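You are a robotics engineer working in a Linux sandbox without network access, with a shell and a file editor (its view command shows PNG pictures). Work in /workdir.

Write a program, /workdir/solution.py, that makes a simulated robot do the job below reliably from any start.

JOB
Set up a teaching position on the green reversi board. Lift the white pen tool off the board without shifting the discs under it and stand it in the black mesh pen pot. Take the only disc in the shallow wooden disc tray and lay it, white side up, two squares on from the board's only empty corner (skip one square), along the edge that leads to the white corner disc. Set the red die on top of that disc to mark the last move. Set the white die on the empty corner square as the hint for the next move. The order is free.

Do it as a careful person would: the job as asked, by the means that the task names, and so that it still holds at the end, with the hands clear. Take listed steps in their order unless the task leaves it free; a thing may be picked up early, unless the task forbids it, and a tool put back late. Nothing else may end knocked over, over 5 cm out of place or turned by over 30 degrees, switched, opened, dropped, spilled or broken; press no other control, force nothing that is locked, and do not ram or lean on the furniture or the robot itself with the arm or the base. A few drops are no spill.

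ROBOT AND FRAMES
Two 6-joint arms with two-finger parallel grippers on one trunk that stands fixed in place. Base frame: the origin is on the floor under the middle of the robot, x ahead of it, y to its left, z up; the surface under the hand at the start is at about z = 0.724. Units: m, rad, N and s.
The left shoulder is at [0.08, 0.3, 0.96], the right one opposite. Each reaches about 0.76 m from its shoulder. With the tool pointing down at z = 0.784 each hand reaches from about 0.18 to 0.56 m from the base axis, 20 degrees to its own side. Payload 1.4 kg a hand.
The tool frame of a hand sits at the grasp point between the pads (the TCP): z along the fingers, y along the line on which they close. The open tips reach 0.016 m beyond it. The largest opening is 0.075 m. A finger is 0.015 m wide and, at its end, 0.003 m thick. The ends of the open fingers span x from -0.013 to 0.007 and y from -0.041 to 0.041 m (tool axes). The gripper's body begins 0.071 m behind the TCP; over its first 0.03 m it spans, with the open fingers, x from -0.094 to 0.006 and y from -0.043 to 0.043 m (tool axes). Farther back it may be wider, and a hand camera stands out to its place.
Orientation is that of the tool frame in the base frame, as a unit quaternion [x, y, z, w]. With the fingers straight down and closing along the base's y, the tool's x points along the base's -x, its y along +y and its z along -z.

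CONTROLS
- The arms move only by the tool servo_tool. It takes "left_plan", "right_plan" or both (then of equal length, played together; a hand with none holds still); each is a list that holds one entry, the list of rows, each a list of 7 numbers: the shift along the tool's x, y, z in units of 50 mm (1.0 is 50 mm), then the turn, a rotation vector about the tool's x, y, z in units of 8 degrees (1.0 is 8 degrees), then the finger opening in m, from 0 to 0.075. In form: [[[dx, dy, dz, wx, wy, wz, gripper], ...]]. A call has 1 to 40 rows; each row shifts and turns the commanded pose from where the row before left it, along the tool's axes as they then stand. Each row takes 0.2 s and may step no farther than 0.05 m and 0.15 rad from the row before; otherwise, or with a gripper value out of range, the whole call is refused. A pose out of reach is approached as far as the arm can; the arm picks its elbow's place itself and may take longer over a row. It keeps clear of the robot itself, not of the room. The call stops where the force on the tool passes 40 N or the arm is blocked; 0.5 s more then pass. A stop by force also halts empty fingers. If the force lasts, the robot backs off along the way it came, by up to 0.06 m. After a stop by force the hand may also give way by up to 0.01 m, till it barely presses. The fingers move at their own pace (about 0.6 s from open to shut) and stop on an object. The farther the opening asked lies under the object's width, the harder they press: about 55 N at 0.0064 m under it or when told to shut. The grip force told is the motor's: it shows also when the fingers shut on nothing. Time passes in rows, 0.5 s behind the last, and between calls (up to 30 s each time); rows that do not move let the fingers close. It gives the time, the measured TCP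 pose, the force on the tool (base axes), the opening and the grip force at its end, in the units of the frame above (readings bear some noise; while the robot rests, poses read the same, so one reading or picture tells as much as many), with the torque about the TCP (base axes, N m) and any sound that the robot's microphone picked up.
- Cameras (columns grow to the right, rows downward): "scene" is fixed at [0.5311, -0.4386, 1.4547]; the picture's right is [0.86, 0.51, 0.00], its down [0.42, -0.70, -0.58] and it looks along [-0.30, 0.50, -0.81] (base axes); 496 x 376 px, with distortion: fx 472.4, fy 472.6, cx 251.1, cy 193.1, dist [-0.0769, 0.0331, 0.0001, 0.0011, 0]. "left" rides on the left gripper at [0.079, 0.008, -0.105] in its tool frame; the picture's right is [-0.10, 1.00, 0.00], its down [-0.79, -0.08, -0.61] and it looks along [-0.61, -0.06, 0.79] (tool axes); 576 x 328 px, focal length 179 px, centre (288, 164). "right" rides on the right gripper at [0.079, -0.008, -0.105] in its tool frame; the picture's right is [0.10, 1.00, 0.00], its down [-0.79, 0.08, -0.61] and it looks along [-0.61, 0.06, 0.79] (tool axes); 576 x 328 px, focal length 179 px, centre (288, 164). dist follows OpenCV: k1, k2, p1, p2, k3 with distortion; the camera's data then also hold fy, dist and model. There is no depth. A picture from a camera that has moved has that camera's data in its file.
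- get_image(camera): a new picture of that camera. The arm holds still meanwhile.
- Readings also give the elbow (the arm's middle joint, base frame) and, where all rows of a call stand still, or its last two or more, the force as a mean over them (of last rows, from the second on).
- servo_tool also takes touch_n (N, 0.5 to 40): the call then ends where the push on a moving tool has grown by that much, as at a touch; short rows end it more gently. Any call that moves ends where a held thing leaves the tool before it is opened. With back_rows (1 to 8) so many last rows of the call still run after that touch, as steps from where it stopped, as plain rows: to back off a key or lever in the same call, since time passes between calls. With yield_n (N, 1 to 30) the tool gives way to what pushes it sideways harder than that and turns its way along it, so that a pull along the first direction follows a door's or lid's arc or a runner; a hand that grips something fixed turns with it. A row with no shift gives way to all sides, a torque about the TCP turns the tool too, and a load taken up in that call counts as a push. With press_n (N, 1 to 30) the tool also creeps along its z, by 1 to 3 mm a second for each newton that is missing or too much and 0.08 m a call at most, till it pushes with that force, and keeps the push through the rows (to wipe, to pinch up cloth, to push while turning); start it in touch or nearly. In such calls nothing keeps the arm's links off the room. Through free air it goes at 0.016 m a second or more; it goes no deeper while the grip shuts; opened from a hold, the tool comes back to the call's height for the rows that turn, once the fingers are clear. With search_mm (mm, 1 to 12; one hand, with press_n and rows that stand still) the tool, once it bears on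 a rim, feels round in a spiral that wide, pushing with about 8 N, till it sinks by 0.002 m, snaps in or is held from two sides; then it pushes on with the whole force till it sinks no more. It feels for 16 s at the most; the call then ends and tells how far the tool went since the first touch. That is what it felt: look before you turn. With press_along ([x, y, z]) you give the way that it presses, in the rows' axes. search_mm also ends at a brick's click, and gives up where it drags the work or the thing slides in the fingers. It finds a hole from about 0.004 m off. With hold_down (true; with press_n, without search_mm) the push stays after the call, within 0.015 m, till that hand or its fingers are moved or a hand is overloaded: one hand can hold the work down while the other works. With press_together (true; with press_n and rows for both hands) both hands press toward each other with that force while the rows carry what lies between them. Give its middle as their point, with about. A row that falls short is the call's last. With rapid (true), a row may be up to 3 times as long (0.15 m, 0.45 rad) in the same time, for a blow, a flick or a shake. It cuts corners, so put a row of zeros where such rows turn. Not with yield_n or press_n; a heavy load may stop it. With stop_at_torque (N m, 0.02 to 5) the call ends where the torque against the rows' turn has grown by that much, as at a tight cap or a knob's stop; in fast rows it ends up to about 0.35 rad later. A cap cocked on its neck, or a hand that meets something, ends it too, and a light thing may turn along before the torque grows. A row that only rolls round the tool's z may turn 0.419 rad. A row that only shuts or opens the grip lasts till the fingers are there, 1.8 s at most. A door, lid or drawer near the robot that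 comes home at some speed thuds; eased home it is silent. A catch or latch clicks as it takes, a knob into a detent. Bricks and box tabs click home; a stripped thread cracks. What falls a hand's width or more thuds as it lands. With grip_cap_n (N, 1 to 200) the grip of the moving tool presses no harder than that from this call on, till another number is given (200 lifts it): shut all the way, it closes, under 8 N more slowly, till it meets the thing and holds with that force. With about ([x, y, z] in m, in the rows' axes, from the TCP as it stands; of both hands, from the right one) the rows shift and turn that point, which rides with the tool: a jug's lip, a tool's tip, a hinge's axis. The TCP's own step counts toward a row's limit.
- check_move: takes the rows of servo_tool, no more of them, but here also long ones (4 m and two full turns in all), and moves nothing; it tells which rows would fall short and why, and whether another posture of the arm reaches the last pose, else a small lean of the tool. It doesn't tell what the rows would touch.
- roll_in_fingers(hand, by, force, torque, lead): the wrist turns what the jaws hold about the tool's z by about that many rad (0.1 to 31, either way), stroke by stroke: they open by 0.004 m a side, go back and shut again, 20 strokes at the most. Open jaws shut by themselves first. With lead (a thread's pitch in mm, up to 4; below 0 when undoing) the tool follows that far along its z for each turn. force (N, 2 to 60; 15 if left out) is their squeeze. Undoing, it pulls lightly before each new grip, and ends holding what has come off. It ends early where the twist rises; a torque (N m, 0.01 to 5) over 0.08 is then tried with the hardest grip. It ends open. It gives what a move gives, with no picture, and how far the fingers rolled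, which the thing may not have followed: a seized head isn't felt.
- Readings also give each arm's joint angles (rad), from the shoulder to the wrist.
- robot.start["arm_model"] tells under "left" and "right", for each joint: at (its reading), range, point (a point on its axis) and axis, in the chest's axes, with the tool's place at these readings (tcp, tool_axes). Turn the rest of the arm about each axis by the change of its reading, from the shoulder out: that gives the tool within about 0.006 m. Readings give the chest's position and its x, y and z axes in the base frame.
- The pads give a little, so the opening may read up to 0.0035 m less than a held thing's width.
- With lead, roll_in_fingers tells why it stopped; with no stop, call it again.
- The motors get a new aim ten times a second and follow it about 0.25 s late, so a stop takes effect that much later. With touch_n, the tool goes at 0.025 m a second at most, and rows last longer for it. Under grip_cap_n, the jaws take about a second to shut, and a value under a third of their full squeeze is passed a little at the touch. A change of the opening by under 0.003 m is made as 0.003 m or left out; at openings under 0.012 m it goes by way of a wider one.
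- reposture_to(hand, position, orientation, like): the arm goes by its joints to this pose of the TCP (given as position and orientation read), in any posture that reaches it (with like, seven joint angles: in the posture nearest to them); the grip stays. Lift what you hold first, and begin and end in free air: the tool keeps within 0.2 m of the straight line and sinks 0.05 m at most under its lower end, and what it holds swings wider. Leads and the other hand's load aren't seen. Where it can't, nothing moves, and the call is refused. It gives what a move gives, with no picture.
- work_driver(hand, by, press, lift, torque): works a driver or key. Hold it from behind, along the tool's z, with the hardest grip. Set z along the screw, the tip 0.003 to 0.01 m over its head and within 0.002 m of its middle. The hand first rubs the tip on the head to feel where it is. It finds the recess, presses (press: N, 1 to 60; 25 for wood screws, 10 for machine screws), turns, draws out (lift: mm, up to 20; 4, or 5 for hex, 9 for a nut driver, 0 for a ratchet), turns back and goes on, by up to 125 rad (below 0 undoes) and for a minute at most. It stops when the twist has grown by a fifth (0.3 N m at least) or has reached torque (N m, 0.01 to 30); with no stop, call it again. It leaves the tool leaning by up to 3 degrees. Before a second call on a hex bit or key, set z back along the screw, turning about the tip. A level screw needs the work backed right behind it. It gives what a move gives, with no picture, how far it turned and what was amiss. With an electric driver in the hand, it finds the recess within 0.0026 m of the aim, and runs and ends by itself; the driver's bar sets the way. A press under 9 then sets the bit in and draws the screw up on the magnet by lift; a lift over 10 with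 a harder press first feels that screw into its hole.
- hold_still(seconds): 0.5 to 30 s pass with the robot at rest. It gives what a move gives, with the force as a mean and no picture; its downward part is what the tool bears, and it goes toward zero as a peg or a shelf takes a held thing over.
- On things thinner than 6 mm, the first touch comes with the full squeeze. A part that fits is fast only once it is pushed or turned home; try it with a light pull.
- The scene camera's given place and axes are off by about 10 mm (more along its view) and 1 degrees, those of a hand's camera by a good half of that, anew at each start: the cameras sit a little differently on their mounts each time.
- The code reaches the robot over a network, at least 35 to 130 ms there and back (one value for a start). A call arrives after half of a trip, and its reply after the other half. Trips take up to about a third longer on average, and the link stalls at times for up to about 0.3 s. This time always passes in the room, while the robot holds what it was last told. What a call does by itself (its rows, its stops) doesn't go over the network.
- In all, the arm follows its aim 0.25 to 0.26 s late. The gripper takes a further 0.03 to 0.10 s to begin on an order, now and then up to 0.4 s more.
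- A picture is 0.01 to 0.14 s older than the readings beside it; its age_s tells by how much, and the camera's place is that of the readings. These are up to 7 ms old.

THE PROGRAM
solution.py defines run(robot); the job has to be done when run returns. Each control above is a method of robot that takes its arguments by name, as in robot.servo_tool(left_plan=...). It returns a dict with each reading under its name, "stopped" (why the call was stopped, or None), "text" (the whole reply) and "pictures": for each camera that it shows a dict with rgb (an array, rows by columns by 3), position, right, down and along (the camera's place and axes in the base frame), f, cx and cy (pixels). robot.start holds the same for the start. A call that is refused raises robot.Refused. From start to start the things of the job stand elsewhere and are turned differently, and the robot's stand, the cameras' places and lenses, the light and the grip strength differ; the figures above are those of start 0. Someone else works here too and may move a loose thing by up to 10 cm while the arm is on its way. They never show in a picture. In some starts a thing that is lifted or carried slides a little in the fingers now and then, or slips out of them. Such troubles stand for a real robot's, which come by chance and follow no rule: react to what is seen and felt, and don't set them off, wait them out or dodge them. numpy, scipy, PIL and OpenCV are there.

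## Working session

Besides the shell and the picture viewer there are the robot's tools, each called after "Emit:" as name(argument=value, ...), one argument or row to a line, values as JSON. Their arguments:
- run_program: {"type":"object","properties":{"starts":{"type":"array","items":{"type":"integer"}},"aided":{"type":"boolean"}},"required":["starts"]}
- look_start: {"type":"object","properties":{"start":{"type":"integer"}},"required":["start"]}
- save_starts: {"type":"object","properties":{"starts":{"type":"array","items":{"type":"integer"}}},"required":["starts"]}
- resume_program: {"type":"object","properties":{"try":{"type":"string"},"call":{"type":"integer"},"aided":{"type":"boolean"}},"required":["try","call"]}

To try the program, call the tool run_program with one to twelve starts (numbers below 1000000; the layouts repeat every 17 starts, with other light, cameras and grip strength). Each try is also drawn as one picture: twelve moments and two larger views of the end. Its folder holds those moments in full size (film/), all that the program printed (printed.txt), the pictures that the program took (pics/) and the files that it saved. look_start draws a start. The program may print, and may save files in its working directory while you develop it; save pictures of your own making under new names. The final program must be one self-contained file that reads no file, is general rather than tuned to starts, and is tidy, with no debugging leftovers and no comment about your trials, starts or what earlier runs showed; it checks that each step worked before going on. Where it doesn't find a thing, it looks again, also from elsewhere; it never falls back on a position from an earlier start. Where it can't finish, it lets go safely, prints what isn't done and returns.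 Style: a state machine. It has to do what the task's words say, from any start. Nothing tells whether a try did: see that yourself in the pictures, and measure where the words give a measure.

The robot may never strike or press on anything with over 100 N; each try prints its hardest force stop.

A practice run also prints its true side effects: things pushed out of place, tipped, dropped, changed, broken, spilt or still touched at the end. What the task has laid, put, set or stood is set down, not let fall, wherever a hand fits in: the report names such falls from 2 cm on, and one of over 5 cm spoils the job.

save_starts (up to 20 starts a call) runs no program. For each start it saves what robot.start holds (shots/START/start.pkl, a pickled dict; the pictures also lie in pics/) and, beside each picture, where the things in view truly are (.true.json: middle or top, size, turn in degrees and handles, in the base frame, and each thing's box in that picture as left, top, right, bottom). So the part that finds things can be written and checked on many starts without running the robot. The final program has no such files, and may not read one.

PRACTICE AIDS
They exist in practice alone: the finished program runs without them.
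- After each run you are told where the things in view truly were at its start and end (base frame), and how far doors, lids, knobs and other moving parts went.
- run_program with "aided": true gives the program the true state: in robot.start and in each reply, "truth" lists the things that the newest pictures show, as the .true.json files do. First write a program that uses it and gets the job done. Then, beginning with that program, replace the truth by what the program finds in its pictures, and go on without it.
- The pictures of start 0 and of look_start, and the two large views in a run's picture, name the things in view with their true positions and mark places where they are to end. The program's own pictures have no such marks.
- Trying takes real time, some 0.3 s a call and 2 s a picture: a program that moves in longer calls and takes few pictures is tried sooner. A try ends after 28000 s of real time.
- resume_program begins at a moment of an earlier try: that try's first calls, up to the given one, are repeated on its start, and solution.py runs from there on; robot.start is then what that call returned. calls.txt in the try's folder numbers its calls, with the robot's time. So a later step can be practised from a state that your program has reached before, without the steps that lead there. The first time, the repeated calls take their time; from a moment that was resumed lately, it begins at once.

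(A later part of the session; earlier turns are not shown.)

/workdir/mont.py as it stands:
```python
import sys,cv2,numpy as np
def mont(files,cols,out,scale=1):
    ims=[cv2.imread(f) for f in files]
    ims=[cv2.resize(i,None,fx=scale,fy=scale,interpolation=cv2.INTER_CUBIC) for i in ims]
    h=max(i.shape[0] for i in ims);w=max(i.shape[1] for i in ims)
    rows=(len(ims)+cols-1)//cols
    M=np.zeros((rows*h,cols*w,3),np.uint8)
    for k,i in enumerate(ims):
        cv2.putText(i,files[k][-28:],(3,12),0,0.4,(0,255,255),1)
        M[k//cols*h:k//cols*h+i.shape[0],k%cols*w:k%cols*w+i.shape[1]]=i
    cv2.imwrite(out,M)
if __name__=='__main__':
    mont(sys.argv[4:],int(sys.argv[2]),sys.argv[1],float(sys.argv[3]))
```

Emit:
run_program(
  starts=[0],
  aided=true,
)

```text
start 0: the program ran to its end; ended at 32 s after 40 calls; force stops 0; side effects: none; picture: runs/002_start0/film.png
truly, at the start (base frame, m): pen tool middle [0.369, -0.161, 0.76], turned -90.0 degrees; pen pot top [0.43, 0.34, 0.728], turned -90.0 degrees; reversi disc middle [0.34, 0.2, 0.733], turned -90.0 degrees; board square a six top [0.407, 0.007, 0.748], turned -90.0 degrees; dice middle [0.487, 0.119, 0.732], turned -64.0 degrees; dice middle [0.426, 0.247, 0.732], turned -36.0 degrees; board square a eight top [0.323, 0.007, 0.748], turned -90.0 degrees; pencil middle [0.447, 0.34, 0.801], turned -90.0 degrees; pen pot middle [0.43, 0.34, 0.773], turned -90.0 degrees; reversi disc middle [0.322, -0.079, 0.751], turned 78.0 degrees; hand gel cap middle [0.558, 0.22, 0.805], turned -70.0 degrees; reversi disc middle [0.365, -0.033, 0.751], turned 179.0 degrees; reversi disc middle [0.363, -0.076, 0.751], turned -70.0 degrees; reversi disc middle [0.321, -0.118,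 0.751], turned -171.0 degrees; disc tray middle [0.34, 0.2, 0.733], turned -90.0 degrees; reversi disc middle [0.364, -0.12, 0.751], turned 41.0 degrees
truly, at the end (base frame, m): pen tool middle [0.369, -0.161, 0.76], turned -90.0 degrees; pen pot top [0.43, 0.34, 0.728], turned -90.0 degrees; reversi disc middle [0.34, 0.2, 0.733], turned -90.0 degrees; board square a six top [0.407, 0.007, 0.748], turned -90.0 degrees; dice middle [0.487, 0.119, 0.732], turned -64.0 degrees; dice middle [0.426, 0.247, 0.732], turned -36.0 degrees; board square a eight top [0.323, 0.007, 0.748], turned -90.0 degrees; reversi disc middle [0.365, -0.033, 0.751], turned 179.0 degrees; reversi disc middle [0.363, -0.076, 0.751], turned -70.0 degrees; reversi disc middle [0.407, -0.076, 0.751], turned 142.0 degrees; reversi disc middle [0.322, -0.079, 0.751], turned 78.0 degrees; reversi disc middle [0.452, -0.035, 0.751], turned -80.0 degrees; reversi disc middle [0.364, -0.12, 0.751], turned 41.0 degrees; pencil middle [0.447, 0.34, 0.801], turned -90.0 degrees; reversi disc middle [0.45, -0.077, 0.751], turned -6.0 degrees; reversi disc middle [0.321, -0.118, 0.751], turned -171.0 degrees
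], 'size': [0.034, 0.034, 0.006], 'yaw': 179.0, 'tilt': 0, 'foot_top_z': [0.748, 0.754]}, {'name': 'reversi disc', 'centre': [0.363, -0.076, 0.751], 'size': [0.034, 0.034, 0.006], 'yaw': -70.0, 'tilt': 0, 'foot_top_z': [0.748, 0.754]}, {'name': 'reversi disc', 'centre': [0.407, -0.076, 0.751], 'size': [0.034, 0.034, 0.006], 'yaw': 142.0, 'tilt': 0, 'foot_top_z': [0.748, 0.754]}, {'name': 'reversi disc', 'centre': [0.322, -0.079, 0.751], 'size': [0.034, 0.034, 0.006], 'yaw': 78.0, 'tilt': 0, 'foot_top_z': [0.748, 0.754]}, {'name': 'reversi disc', 'centre': [0.452, -0.035, 0.751], 'size': [0.034, 0.034, 0.006], 'yaw': -80.0, 'tilt': 0, 'foot_top_z': [0.748, 0.754]}, {'name': 'reversi disc', 'centre': [0.364, -0.12, 0.751], 'size': [0.034, 0.034, 0.006], 'yaw': 41.0, 'tilt': 0, 'foot_top_z': [0.748, 0.754]}, {'name': 'pencil', 'centre': [0.447, 0.34, 0.801], 'size': [0.008, 0.007, 0.171], 'yaw': -90.0, 'tilt': 35, 'foot_top_z': [0.728, 0.873]}, {'name': 'reversi disc', 'centre': [0.45, -0.077, 0.751], 'size': [0.034, 0.034, 0.006], 'yaw': -6.0, 'tilt': 0, 'foot_top_z': [0.748, 0.754]}, {'name': 'reversi disc', 'centre': [0.321, -0.118, 0.751], 'size': [0.034, 0.034, 0.006], 'yaw': -171.0, 'tilt': 0, 'foot_top_z': [0.748, 0.754]}], 'pictures': {}}
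time: 28.4
left_position: [0.4012, 0.3064, 0.919]
left_orientation: [0.005, 1.0, 0.002, -0.007]
left_wrist_force: [0.3, 0.0, -0.2]
left_mean force: [-0.01, 0.05, 0.03]
left_moment: [-0.01, 0.03, 0.02]
left_opening: 0.075
left_grasp_force: 0.0
left_joint angles: [-0.012, 0.468, 0.0, 1.491, 1.197, 1.576, -0.024]
left_elbow: [0.199, 0.3021, 1.1961]
right_position: [0.3684, -0.0301, 0.8434]
right_orientation: [-0.002, 1.0, -0.006, 0.0]
right_wrist_force: [-4.1, -2.3, -1.7]
right_mean force: [-3.19, -1.91, -0.31]
right_moment: [0.02, -0.06, 0.02]
right_opening: 0.075
right_grasp_force: 0.0
right_joint angles: [0.658, 0.764, 0.0, 1.314, 1.07, 1.581, 0.654]
right_elbow: [0.2201, -0.1759, 1.1509]
chest position: [0.0001, 0.0002, 0.9601]
chest axes: [[1.0, 0.0, 0.0], [0.0, 1.0, 0.0], [0.0, 0.0, 1.0]]
[0, 0, 0, 0, 0, 0, 0.05]x1 29.5 [0.3683, -0.0301, 0.8434] [-0.6875  0.      0.2292] [-2.4, -1.9, -1.0] [0.0, 0.0, -0.03] 0.05 0.1 None []
[0, 0, 0, 0, 0, 0, 0.03]x1 30.7 [0.3684, -0.03, 0.8434] [-0.6875  0.      0.2292] [-2.4, -1.4, 0.8] [-0.02, 0.03, -0.01] 0.03 0.1 None []
[0, 0, 0, 0, 0, 0, 0.0]x1 31.8 [0.3684, -0.03, 0.8435] [-0.6875  0.      0.2292] [-1.9, -1.0, 0.4] [0.02, -0.02, 0.01] 0.0 42.5 None []
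['Refused', 'start']
```

```bash
cd /workdir; ls runs/002_start0 runs/002_start0/pics; cut -c1-420 runs/002_start0/printed.txt | grep -v '^left_' | head -90; head -5 runs/002_start0/calls.txt
```

```text
runs/002_start0:
calls.txt
film
film.png
pics
printed.txt
solution.py

runs/002_start0/pics:
000_left.json
000_left.png
000_right.json
000_right.png
000_scene.json
000_scene.png
036_right.json
036_right.png
041_right.json
041_right.png
043_right.json
043_right.png
045_right.json
045_right.png
start 0.0 [0.2704, -0.0295, 0.9439] [-0.6875  0.1146  0.2292] [-0.6, -0.6, 0.3] [-0.03, 0.0, 0.02] 0.075 0.1 None ['scene', 'right', 'left']
[0, 0, 0, 0, 0, 0, 0.075]x1 1.3 [0.2706, -0.0295, 0.9439] [-0.6875  0.1146  0.2292] [0.5, -0.3, 0.7] [0.0, 0.01, 0.0] 0.075 0.1 None []
[0, 0, 0, 0, 0, 0, 0.075]x1 2.1 [0.2705, -0.0295, 0.9439] [-0.6875  0.1146  0.2292] [0.0, -0.4, -1.1] [0.04, 0.03, -0.01] 0.075 0.1 None []
[0, 0, 0, 0, 0, 0, 0.075]x1 2.9 [0.2705, -0.0295, 0.9439] [-0.6875  0.1146  0.2292] [-0.1, -0.2, -0.5] [0.02, -0.01, 0.03] 0.075 0.2 None []
time: 2.9
right_position: [0.2705, -0.0295, 0.9439]
right_orientation: [-0.002, 1.0, -0.006, -0.001]
right_wrist_force: [-0.1, -0.2, -0.5]
right_mean force: [0.14, -0.1, 0.2]
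right_moment: [0.02, -0.01, 0.03]
right_opening: 0.075
right_grasp_force: 0.2
right_joint angles: [0.819, 0.4, 0.0, 1.489, 1.264, 1.578, 0.815]
right_elbow: [0.144, -0.2099, 1.2031]
right joints allow a turn about the tool's z of: [1.222, -2.967]
chest position: [0.0001, 0.0002, 0.9601]
chest axes: [[1.0, 0.0, 0.0], [0.0, 1.0, 0.0], [0.0, 0.0, 1.0]]
dict_keys(['stopped', 'text', 'time', 'left_position', 'left_orientation', 'left_wrist_force', 'left_mean force', 'left_moment', 'left_opening', 'left_grasp_force', 'left_joint angles', 'left_elbow', 'right_position', 'right_orientation', 'right_wrist_force', 'right_mean force', 'right_moment', 'right_opening', 'right_grasp_force', 'right_joint angles', 'right_elbow', "right joints allow a turn about the tool's z of"
[-0.5, 0, 0, 0, 0, 0, 0.075]x4 4.4 [0.3688, -0.0285, 0.9451] [-0.573  -0.1146  0.    ] [-6.9, -5.5, -2.3] [0.03, -0.03, -0.07] 0.075 0.0 None []
[0, 0, 0, 0, 0, 0, 0.075]x1 5.2 [0.3691, -0.0285, 0.9451] [-0.573  -0.2292  0.    ] [-4.2, -4.4, -0.8] [-0.01, -0.02, -0.04] 0.075 0.0 None []
[0, 0, 0.5, 0, 0, 0, 0.075]x4 6.6 [0.3693, -0.0288, 0.8495] [-0.3438 -0.4584  0.1146] [0.3, 1.4, 1.8] [-0.01, -0.01, -0.05] 0.075 0.0 None []
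[0, 0, 0, 0, 0, 0, 0.075]x1 7.4 [0.3693, -0.0289, 0.8495] [-0.3438 -0.4584  0.1146] [-1.1, 0.5, 1.3] [-0.03, 0.02, -0.02] 0.075 0.0 None []
[0, 0, 0.04, 0, 0, 0, 0.075]x1 8.2 [0.3692, -0.0293, 0.8475] [-0.4584 -0.3438  0.1146] [-2.0, -1.4, 1.5] [-0.02, 0.02, -0.07] 0.075 0.0 None []
[0, 0, 0.04, 0, 0, 0, 0.075]x1 9.1 [0.3713, -0.0294, 0.8465] [-0.2292 -0.4584  0.1146] [0.6, -0.3, 1.7] [-0.02, 0.05, -0.04] 0.075 0.1 None []
[0, 0, 0.04, 0, 0, 0, 0.075]x1 9.9 [0.3709, -0.0293, 0.8433] [-0.4584 -0.3438  0.1146] [-1.9, -1.2, 1.2] [0.0, 0.05, -0.05] 0.075 0.0 None []
[0, 0, 0.04, 0, 0, 0, 0.075]x1 10.7 [0.3715, -0.0291, 0.8419] [-0.3438 -0.4584  0.2292] [-0.9, 0.0, 1.6] [-0.03, -0.01, -0.04] 0.075 0.1 None []
[0, 0, -0.04, 0, 0, 0, 0.075]x1 11.5 [0.3713, -0.0295, 0.8418] [-0.3438 -0.3438  0.2292] [3.8, 3.2, 0.6] [0.0, 0.0, -0.03] 0.075 0.0 None []
[0, 0, -0.04, 0, 0, 0, 0.075]x1 12.3 [0.3708, -0.0299, 0.8417] [-0.4584 -0.3438  0.1146] [-1.4, -0.3, 0.6] [0.01, -0.02, -0.06] 0.075 0.0 None []
[0, 0, -0.04, 0, 0, 0, 0.075]x1 13.2 [0.3703, -0.0299, 0.8418] [-0.4584 -0.2292  0.2292] [-0.6, 0.0, -0.1] [0.04, -0.05, -0.01] 0.075 0.1 None []
[0, 0, -0.04, 0, 0, 0, 0.075]x1 14.0 [0.3687, -0.0307, 0.8422] [-0.8021  0.1146  0.2292] [-1.9, -2.4, -1.4] [0.03, -0.05, 0.03] 0.075 0.1 None []
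[0, 0.04, 0, 0, 0, 0, 0.075]x1 14.8 [0.3692, -0.0296, 0.8443] [-0.6875  0.      0.3438] [-2.9, -2.1, -1.0] [-0.01, -0.02, 0.01] 0.075 0.1 None []
[0, 0.04, 0, 0, 0, 0, 0.075]x1 15.6 [0.3705, -0.0279, 0.8455] [-0.4584 -0.2292  0.2292] [-3.5, -3.2, 0.5] [0.01, -0.01, 0.04] 0.075 0.0 None []
[0, 0.04, 0, 0, 0, 0, 0.075]x1 16.4 [0.3706, -0.0266, 0.8462] [-0.4584 -0.2292  0.3438] [-5.0, -4.5, -1.4] [0.01, -0.04, 0.06] 0.075 0.0 None []
[0, 0.04, 0, 0, 0, 0, 0.075]x1 17.2 [0.3703, -0.024, 0.8457] [-0.4584 -0.3438  0.3438] [-4.2, -4.0, -0.1] [0.0, -0.05, 0.06] 0.075 0.1 None []
[0, -0.04, 0, 0, 0, 0, 0.075]x1 18.1 [0.3707, -0.0244, 0.8457] [-0.4584 -0.3438  0.3438] [-1.1, -0.6, 0.9] [0.01, -0.04, 0.02] 0.075 0.0 None []
[0, -0.04, 0, 0, 0, 0, 0.075]x1 18.9 [0.371, -0.0249, 0.8456] [-0.4584 -0.3438  0.3438] [0.5, 1.6, 0.7] [0.01, -0.02, -0.03] 0.075 0.0 None []
[0, -0.04, 0, 0, 0, 0, 0.075]x1 19.7 [0.3693, -0.0273, 0.8436] [-0.8021  0.1146  0.2292] [5.1, 3.9, -0.6] [-0.03, 0.04, -0.01] 0.075 0.2 None []
[0, -0.04, 0, 0, 0, 0, 0.075]x1 20.5 [0.3687, -0.0297, 0.8417] [-1.0313  0.3438  0.2292] [5.7, 4.7, -0.2] [-0.02, 0.04, -0.03] 0.075 0.1 None []
[0.04, 0, 0, 0, 0, 0, 0.075]x1 21.3 [0.3671, -0.0303, 0.8408] [-1.1459  0.4583  0.2292] [3.9, 2.6, -0.6] [-0.07, 0.01, -0.01] 0.075 0.0 None []
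[0.04, 0, 0, 0, 0, 0, 0.075]x1 22.1 [0.3645, -0.0309, 0.8407] [-1.2604  0.5729  0.4583] [8.1, 7.2, -0.6] [-0.04, 0.02, 0.03] 0.075 0.0 None []
[0.04, 0, 0, 0, 0, 0, 0.075]x1 22.9 [0.3638, -0.0316, 0.8393] [-1.2604  0.6875  0.4583] [2.2, 3.0, -0.2] [-0.02, -0.01, -0.02] 0.075 0.1 None []
[0.04, 0, 0, 0, 0, 0, 0.075]x1 23.8 [0.3624, -0.032, 0.839] [-1.2604  0.6875  0.4583] [5.1, 3.0, -0.2] [-0.01, 0.05, 0.04] 0.075 0.1 None []
[-0.04, 0, 0, 0, 0, 0, 0.075]x1 24.6 [0.3629, -0.0324, 0.8389] [-1.2604  0.6875  0.3438] [2.5, 1.6, -2.1] [-0.05, 0.04, 0.04] 0.075 0.1 None []
[-0.04, 0, 0, 0, 0, 0, 0.075]x1 25.4 [0.3632, -0.0323, 0.8388] [-1.2604  0.6875  0.3438] [-3.7, -3.3, -0.6] [0.01, -0.02, 0.01] 0.075 0.1 None []
[-0.04, 0, 0, 0, 0, 0, 0.075]x1 26.3 [0.3657, -0.0314, 0.8409] [-1.0313  0.3438  0.2292] [-2.5, -2.2, -1.1] [0.01, -0.01, 0.02] 0.075 0.0 None []
[-0.04, 0, 0, 0, 0, 0, 0.075]x1 27.1 [0.3683, -0.0302, 0.8434] [-0.6875  0.      0.2292] [-4.3, -2.5, -1.4] [-0.03, -0.02, -0.05] 0.075 0.0 None []
taken
dict_keys(['stopped', 'text', 'taken', 'truth', 'pictures'])
{'stopped': None, 'text': 'right hand would fall short: row 1, 2, 3 (row 1: joint 4 at its end (1 is at the shoulder); short by 0.109 m and 0.0 rad; no clear posture reaches the last pose from here)', 'right hand would fall short': 'row 1, 2, 3 (row 1: joint 4 at its end (1 is at the shoulder); short by 0.109 m and 0.0 rad; no clear posture reaches the last pose from here)', 'truth': [{'name': 'pen tool', 'centre': [
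time: 28.4
right_position: [0.3684, -0.0301, 0.8434]
right_orientation: [-0.002, 1.0, -0.006, 0.0]
right_wrist_force: [-4.1, -2.3, -1.7]
right_mean force: [-3.19, -1.91, -0.31]
right_moment: [0.02, -0.06, 0.02]
right_opening: 0.075
right_grasp_force: 0.0
right_joint angles: [0.658, 0.764, 0.0, 1.314, 1.07, 1.581, 0.654]
right_elbow: [0.2201, -0.1759, 1.1509]
chest position: [0.0001, 0.0002, 0.9601]
chest axes: [[1.0, 0.0, 0.0], [0.0, 1.0, 0.0], [0.0, 0.0, 1.0]]
[0, 0, 0, 0, 0, 0, 0.05]x1 29.5 [0.3683, -0.0301, 0.8434] [-0.6875  0.      0.2292] [-2.4, -1.9, -1.0] [0.0, 0.0, -0.03] 0.05 0.1 None []
[0, 0, 0, 0, 0, 0, 0.03]x1 30.7 [0.3684, -0.03, 0.8434] [-0.6875  0.      0.2292] [-2.4, -1.4, 0.8] [-0.02, 0.03, -0.01] 0.03 0.1 None []
[0, 0, 0, 0, 0, 0, 0.0]x1 31.8 [0.3684, -0.03, 0.8435] [-0.6875  0.      0.2292] [-1.9, -1.0, 0.4] [0.02, -0.02, 0.01] 0.0 42.5 None []
['Refused', 'start']
1 1.3 s servo_tool
2 2.1 s servo_tool
3 2.9 s servo_tool
4 4.4 s servo_tool
5 5.2 s servo_tool
```

```bash
cd /workdir; python3 mont.py v/a.png 2 1.6 runs/002_start0/pics/0{36,41,43,45}_right.png
```

```text
(no output)
```

View /workdir/v/a.png

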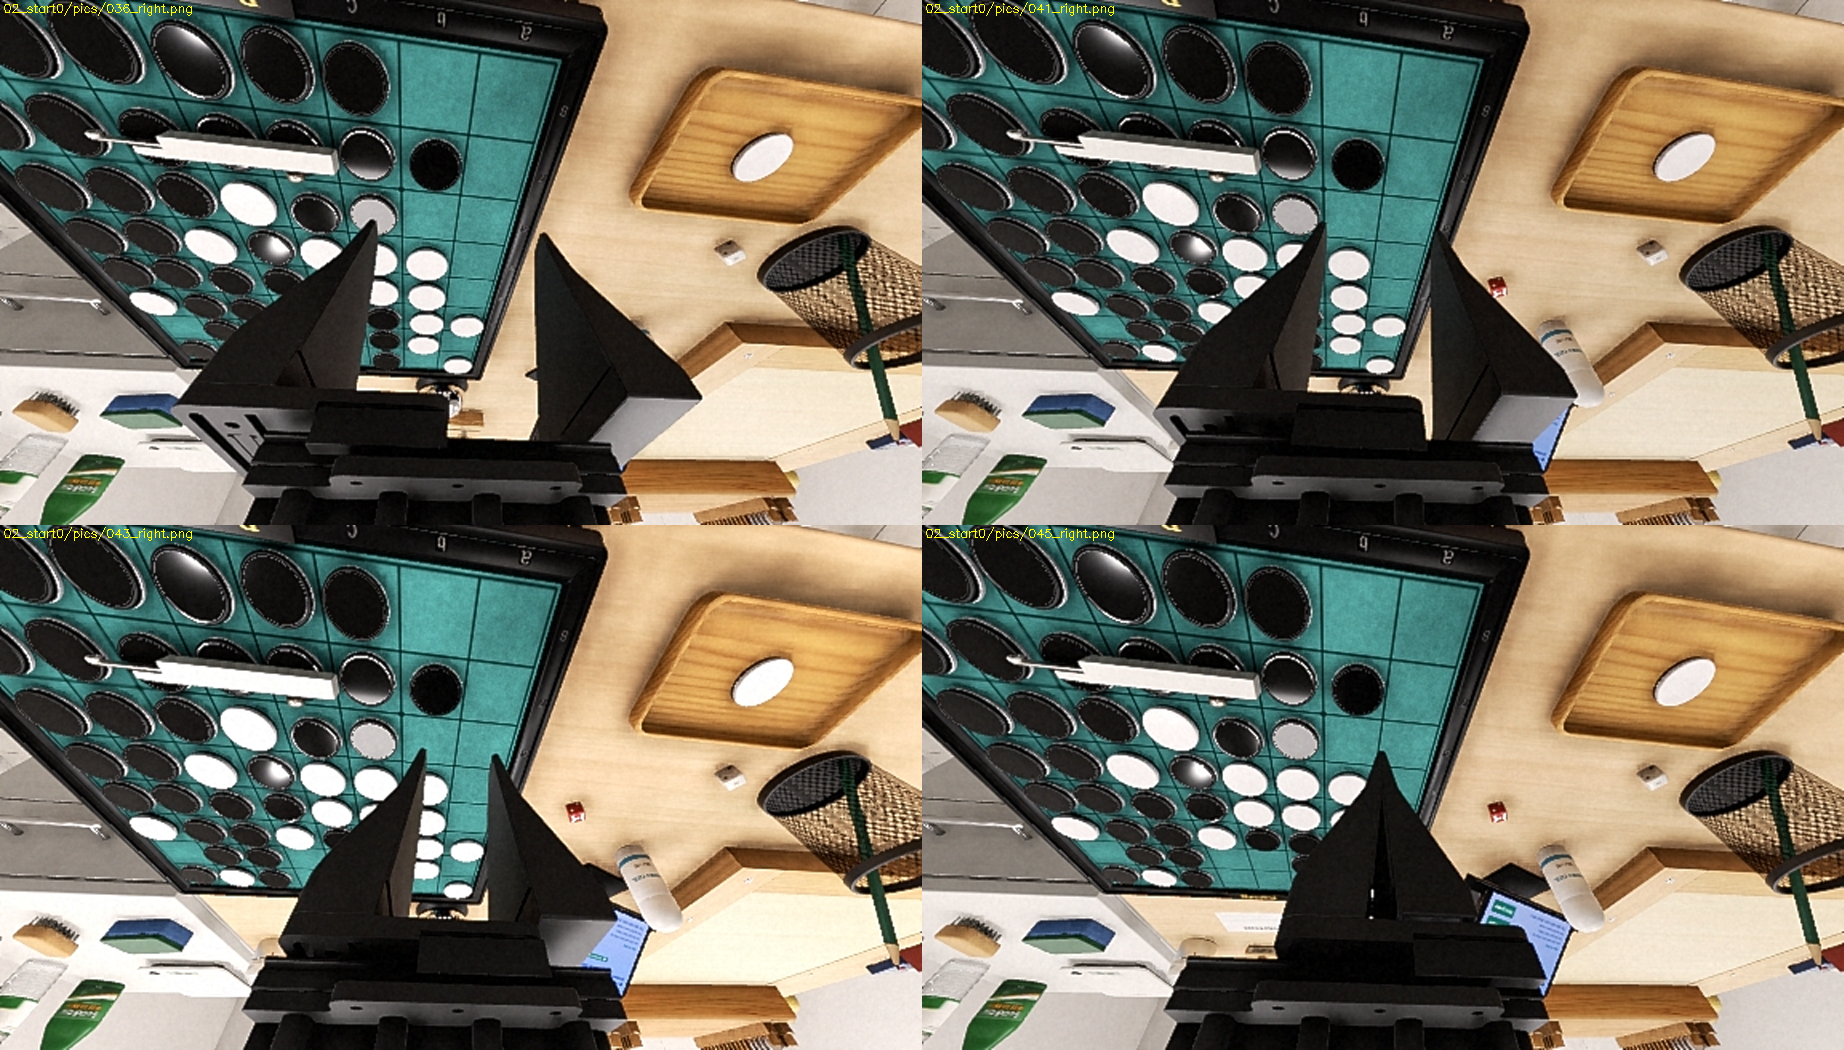

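```bash
cd /workdir; cat > kin.py <<'E'
import numpy as np,pickle
from scipy.spatial.transform import Rotation as Rot
np.set_printoptions(precision=4,suppress=True,linewidth=200)
def rv(v): return Rot.from_rotvec(v).as_matrix()
class Kin:
    def __init__(s,st,h):
        m=st['arm_model'][h]; k=[0,1,3,4,5,6]; c=np.array([0,0,.96])
        s.at=np.array(m['at'])[k]; s.rng=np.array(m['range'])[k]; s.pt=np.array(m['point'])[k]+c
        s.ax=np.array(m['axis'])[k]; s.ax/=np.linalg.norm(s.ax,axis=1)[:,None]
        s.p=np.array(m['tcp'])+c; s.R=Rot.from_matrix(np.array(m['tool_axes']).T).as_matrix()
    def fk(s,q,full=False):
        R=np.eye(3);t=np.zeros(3);P=[];A=[]
        for i in range(6):
            P.append(R@s.pt[i]+t);A.append(R@s.ax[i])
            Ri=rv(s.ax[i]*(q[i]-s.at[i])); t=R@(s.pt[i]-Ri@s.pt[i])+t; R=R@Ri
        p=R@s.p+t; R=R@s.R
        if full:
            P=np.array(P);A=np.array(A)
            return p,R,np.vstack([np.cross(A,p-P).T,A.T]),P,A
        return p,R
    def ik(s,p,R,q0=None,m=0.03):
        q=np.array(s.at if q0 is None else q0,float)
        for it in range(60):
            pp,RR,J,_,_=s.fk(q,True)
            e=np.r_[p-pp,Rot.from_matrix(R@RR.T).as_rotvec()*0.2]; J=J*np.r_[1,1,1,.2,.2,.2][:,None]
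            if np.linalg.norm(e)<1e-4: break
            dq=np.linalg.solve(J.T@J+1e-4*np.eye(6),J.T@e); dq*=min(1,0.3/np.abs(dq).max())
            q=np.clip(q+dq,s.rng[:,0]+m,s.rng[:,1]-m)
        return q,np.linalg.norm(e)
D=np.diag([-1.,1,-1])
def pose(yaw,pitch,roll=0):
    # yaw about z; pitch>0 leans the fingers toward tool -x (outward)
    return rv([0,0,np.radians(yaw)])@D@rv([0,-np.radians(pitch),0])@rv([np.radians(roll),0,0])
E
cat > an2.py <<'E'
from kin import *
st=pickle.load(open('shots/0/start.pkl','rb'))
K={h:Kin(st,h) for h in ['left','right']}
print(pose(0,30))
def ok(h,p,R):
    q,e=K[h].ik(np.array(p),R); return e<1e-3,q
print('left arm pen pick, yaw -90')
for px,py in [(.369,-.161),(.469,-.161),(.369,-.211),(.469,-.211),(.419,-.261),(.469,-.261)]:
    print(px,py,[p for p in range(-10,95,5) if ok('left',[px,py+.04,.77],pose(-90,p))[0] and ok('left',[px,py+.04,.85],pose(-90,p))[0]])
print('right arm pen pick, yaw 90 / -90')
for px,py in [(.369,-.161),(.469,-.161),(.369,-.211),(.469,-.211),(.419,-.261),(.469,-.261)]:
  for yaw in (90,-90):
    print(px,py,yaw,[p for p in range(-70,75,10) if ok('right',[px,py,.77],pose(yaw,p))[0] and ok('right',[px,py,.85],pose(yaw,p))[0]])
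print('pot')
for h in K:
  for px,py in [(.43,.29),(.43,.34),(.53,.24),(.53,.34)]:
    az=np.degrees(np.arctan2(py-K[h].pt[0][1],px-.06))
    for dy in ([0,-60,-90,60,90] if h=='left' else [0]):
        print(h,px,py,dy,[p for p in range(-90,95,10) if ok(h,[px,py,.85],pose(az+dy,p))[0] and ok(h,[px,py,.96],pose(az+dy,p))[0]])
print('table pts')
for h in K:
  for px,py,pz in [(.323,.007,.765),(.423,-.093,.765),(.507,-.093,.765),(.507,.007,.765),(.44,.1,.745),(.44,.2,.745),(.34,.2,.745),(.597,.194,.745),(.572,.087,.745),(.566,.094,.745),(.527,.032,.745),(.513,-.014,.745),(.62,.0,.745)]:
    az=np.degrees(np.arctan2(py-K[h].pt[0][1],px-.06))
    print(h,px,py,'az %.0f'%az,[min([p for p in range(-20,70,2) if ok(h,[px,py,pz+dz],pose(az,p))[0]] or [99]) for dz in (0,.05,.1)])
E
time python3 an2.py
```

```text
[[-0.866  0.     0.5  ]
 [ 0.     1.     0.   ]
 [-0.5    0.    -0.866]]
left arm pen pick, yaw -90
0.369 -0.161 [15, 20, 25, 30, 35, 40, 45, 50, 55, 60, 65, 70, 75, 80, 85]
0.469 -0.161 [35, 40, 45, 50, 55, 60, 65, 70, 75, 80, 85, 90]
0.369 -0.211 [25, 30, 35, 40, 45, 50, 55, 60, 65, 70, 75, 80, 85, 90]
0.469 -0.211 [45, 50, 55, 60, 65, 70, 75, 80, 85, 90]
0.419 -0.261 [45, 50, 55, 60, 65, 70, 75, 80, 85, 90]
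0.469 -0.261 [55, 60, 65, 70, 75, 80, 85, 90]
right arm pen pick, yaw 90 / -90
0.369 -0.161 90 [-40, -30, -20, -10, 0, 10, 20, 30, 40, 50, 60, 70]
0.369 -0.161 -90 [-70, -60, -50, -40, -30, -20, -10, 0, 10]
0.469 -0.161 90 [-30, -20, -10, 0, 10, 20, 30, 40, 50, 60, 70]
0.469 -0.161 -90 [-70, -60, -50, -40, -30, -20, -10, 0, 10, 20]
0.369 -0.211 90 [-50, -40, -30, -20, -10, 0, 10, 20, 30, 40, 50, 60, 70]
0.369 -0.211 -90 [-70, -60, -50, -40, -30, -20, -10, 0, 10, 20]
0.469 -0.211 90 [-40, -30, -20, -10, 0, 10, 20, 30, 40, 50, 60, 70]
0.469 -0.211 -90 [-70, -60, -50, -40, -30, -20, -10, 0, 10, 20, 30]
0.419 -0.261 90 [-60, -50, -40, -30, -20, -10, 0, 10, 20, 30, 40, 50, 60]
0.419 -0.261 -90 [-70, -60, -50, -40, -30, -20, -10, 0, 10, 20, 30, 40]
0.469 -0.261 90 [-50, -40, -30, -20, -10, 0, 10, 20, 30, 40, 50, 60]
0.469 -0.261 -90 [-70, -60, -50, -40, -30, -20, -10, 0, 10, 20, 30, 40]
pot
left 0.43 0.29 0 [0, 10, 20, 30, 40, 50, 60, 70]
left 0.43 0.29 -60 [-10, 0, 10, 20, 30, 40, 50, 60, 70, 80]
left 0.43 0.29 -90 [-40, -30, -20, -10, 0, 10, 20, 30, 40]
left 0.43 0.29 60 [-10, 0, 10, 20, 30, 40, 50, 60, 70, 80]
left 0.43 0.29 90 [-40, -30, -20, -10, 0, 10, 20, 30, 40]
left 0.43 0.34 0 [0, 10, 20, 30, 40, 50, 60, 70]
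left 0.43 0.34 -60 [-10, 0, 10, 20, 30, 40, 50, 60, 70, 80]
left 0.43 0.34 -90 [-40, -30, -20, -10, 0, 10, 20, 30, 40]
left 0.43 0.34 60 [-10, 0, 10, 20, 30, 40, 50, 60, 70, 80]
left 0.43 0.34 90 [-40, -30, -20, -10, 0, 10, 20, 30, 40]
left 0.53 0.24 0 [20, 30, 40, 50, 60, 70, 80]
left 0.53 0.24 -60 [20, 30, 40, 50, 60, 70, 80, 90]
left 0.53 0.24 -90 []
left 0.53 0.24 60 [20, 30, 40, 50, 60, 70, 80, 90]
left 0.53 0.24 90 []
left 0.53 0.34 0 [20, 30, 40, 50, 60, 70, 80]
left 0.53 0.34 -60 [20, 30, 40, 50, 60, 70, 80, 90]
left 0.53 0.34 -90 []
left 0.53 0.34 60 [20, 30, 40, 50, 60, 70, 80, 90]
left 0.53 0.34 90 []
right 0.43 0.29 0 [60, 70, 80, 90]
right 0.43 0.34 0 [80, 90]
right 0.53 0.24 0 [70, 80, 90]
right 0.53 0.34 0 []
table pts
left 0.323 0.007 az -48 [-20, -18, -12]
left 0.423 -0.093 az -47 [12, 12, 16]
left 0.507 -0.093 az -41 [26, 26, 30]
left 0.507 0.007 az -33 [12, 12, 16]
left 0.44 0.1 az -28 [-14, -12, -8]
left 0.44 0.2 az -15 [-20, -20, -14]
left 0.34 0.2 az -20 [-20, -20, -20]
left 0.597 0.194 az -11 [14, 16, 18]
left 0.572 0.087 az -23 [16, 16, 20]
left 0.566 0.094 az -22 [14, 14, 18]
left 0.527 0.032 az -30 [12, 12, 16]
left 0.513 -0.014 az -35 [14, 16, 18]
left 0.62 0.0 az -28 [34, 36, 38]
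right 0.323 0.007 az 49 [-18, -16, -10]
right 0.423 -0.093 az 30 [-16, -12, -8]
right 0.507 -0.093 az 25 [2, 2, 6]
right 0.507 0.007 az 34 [12, 14, 18]
right 0.44 0.1 az 46 [14, 16, 18]
right 0.44 0.2 az 53 [34, 34, 36]
right 0.34 0.2 az 61 [20, 22, 24]
right 0.597 0.194 az 43 [66, 64, 64]
right 0.572 0.087 az 37 [36, 38, 40]
right 0.566 0.094 az 38 [36, 38, 40]
right 0.527 0.032 az 35 [20, 20, 24]
right 0.513 -0.014 az 32 [12, 12, 14]
right 0.62 0.0 az 28 [34, 36, 38]
real	0m19.347s
user	0m19.471s
sys	0m0.028s
```

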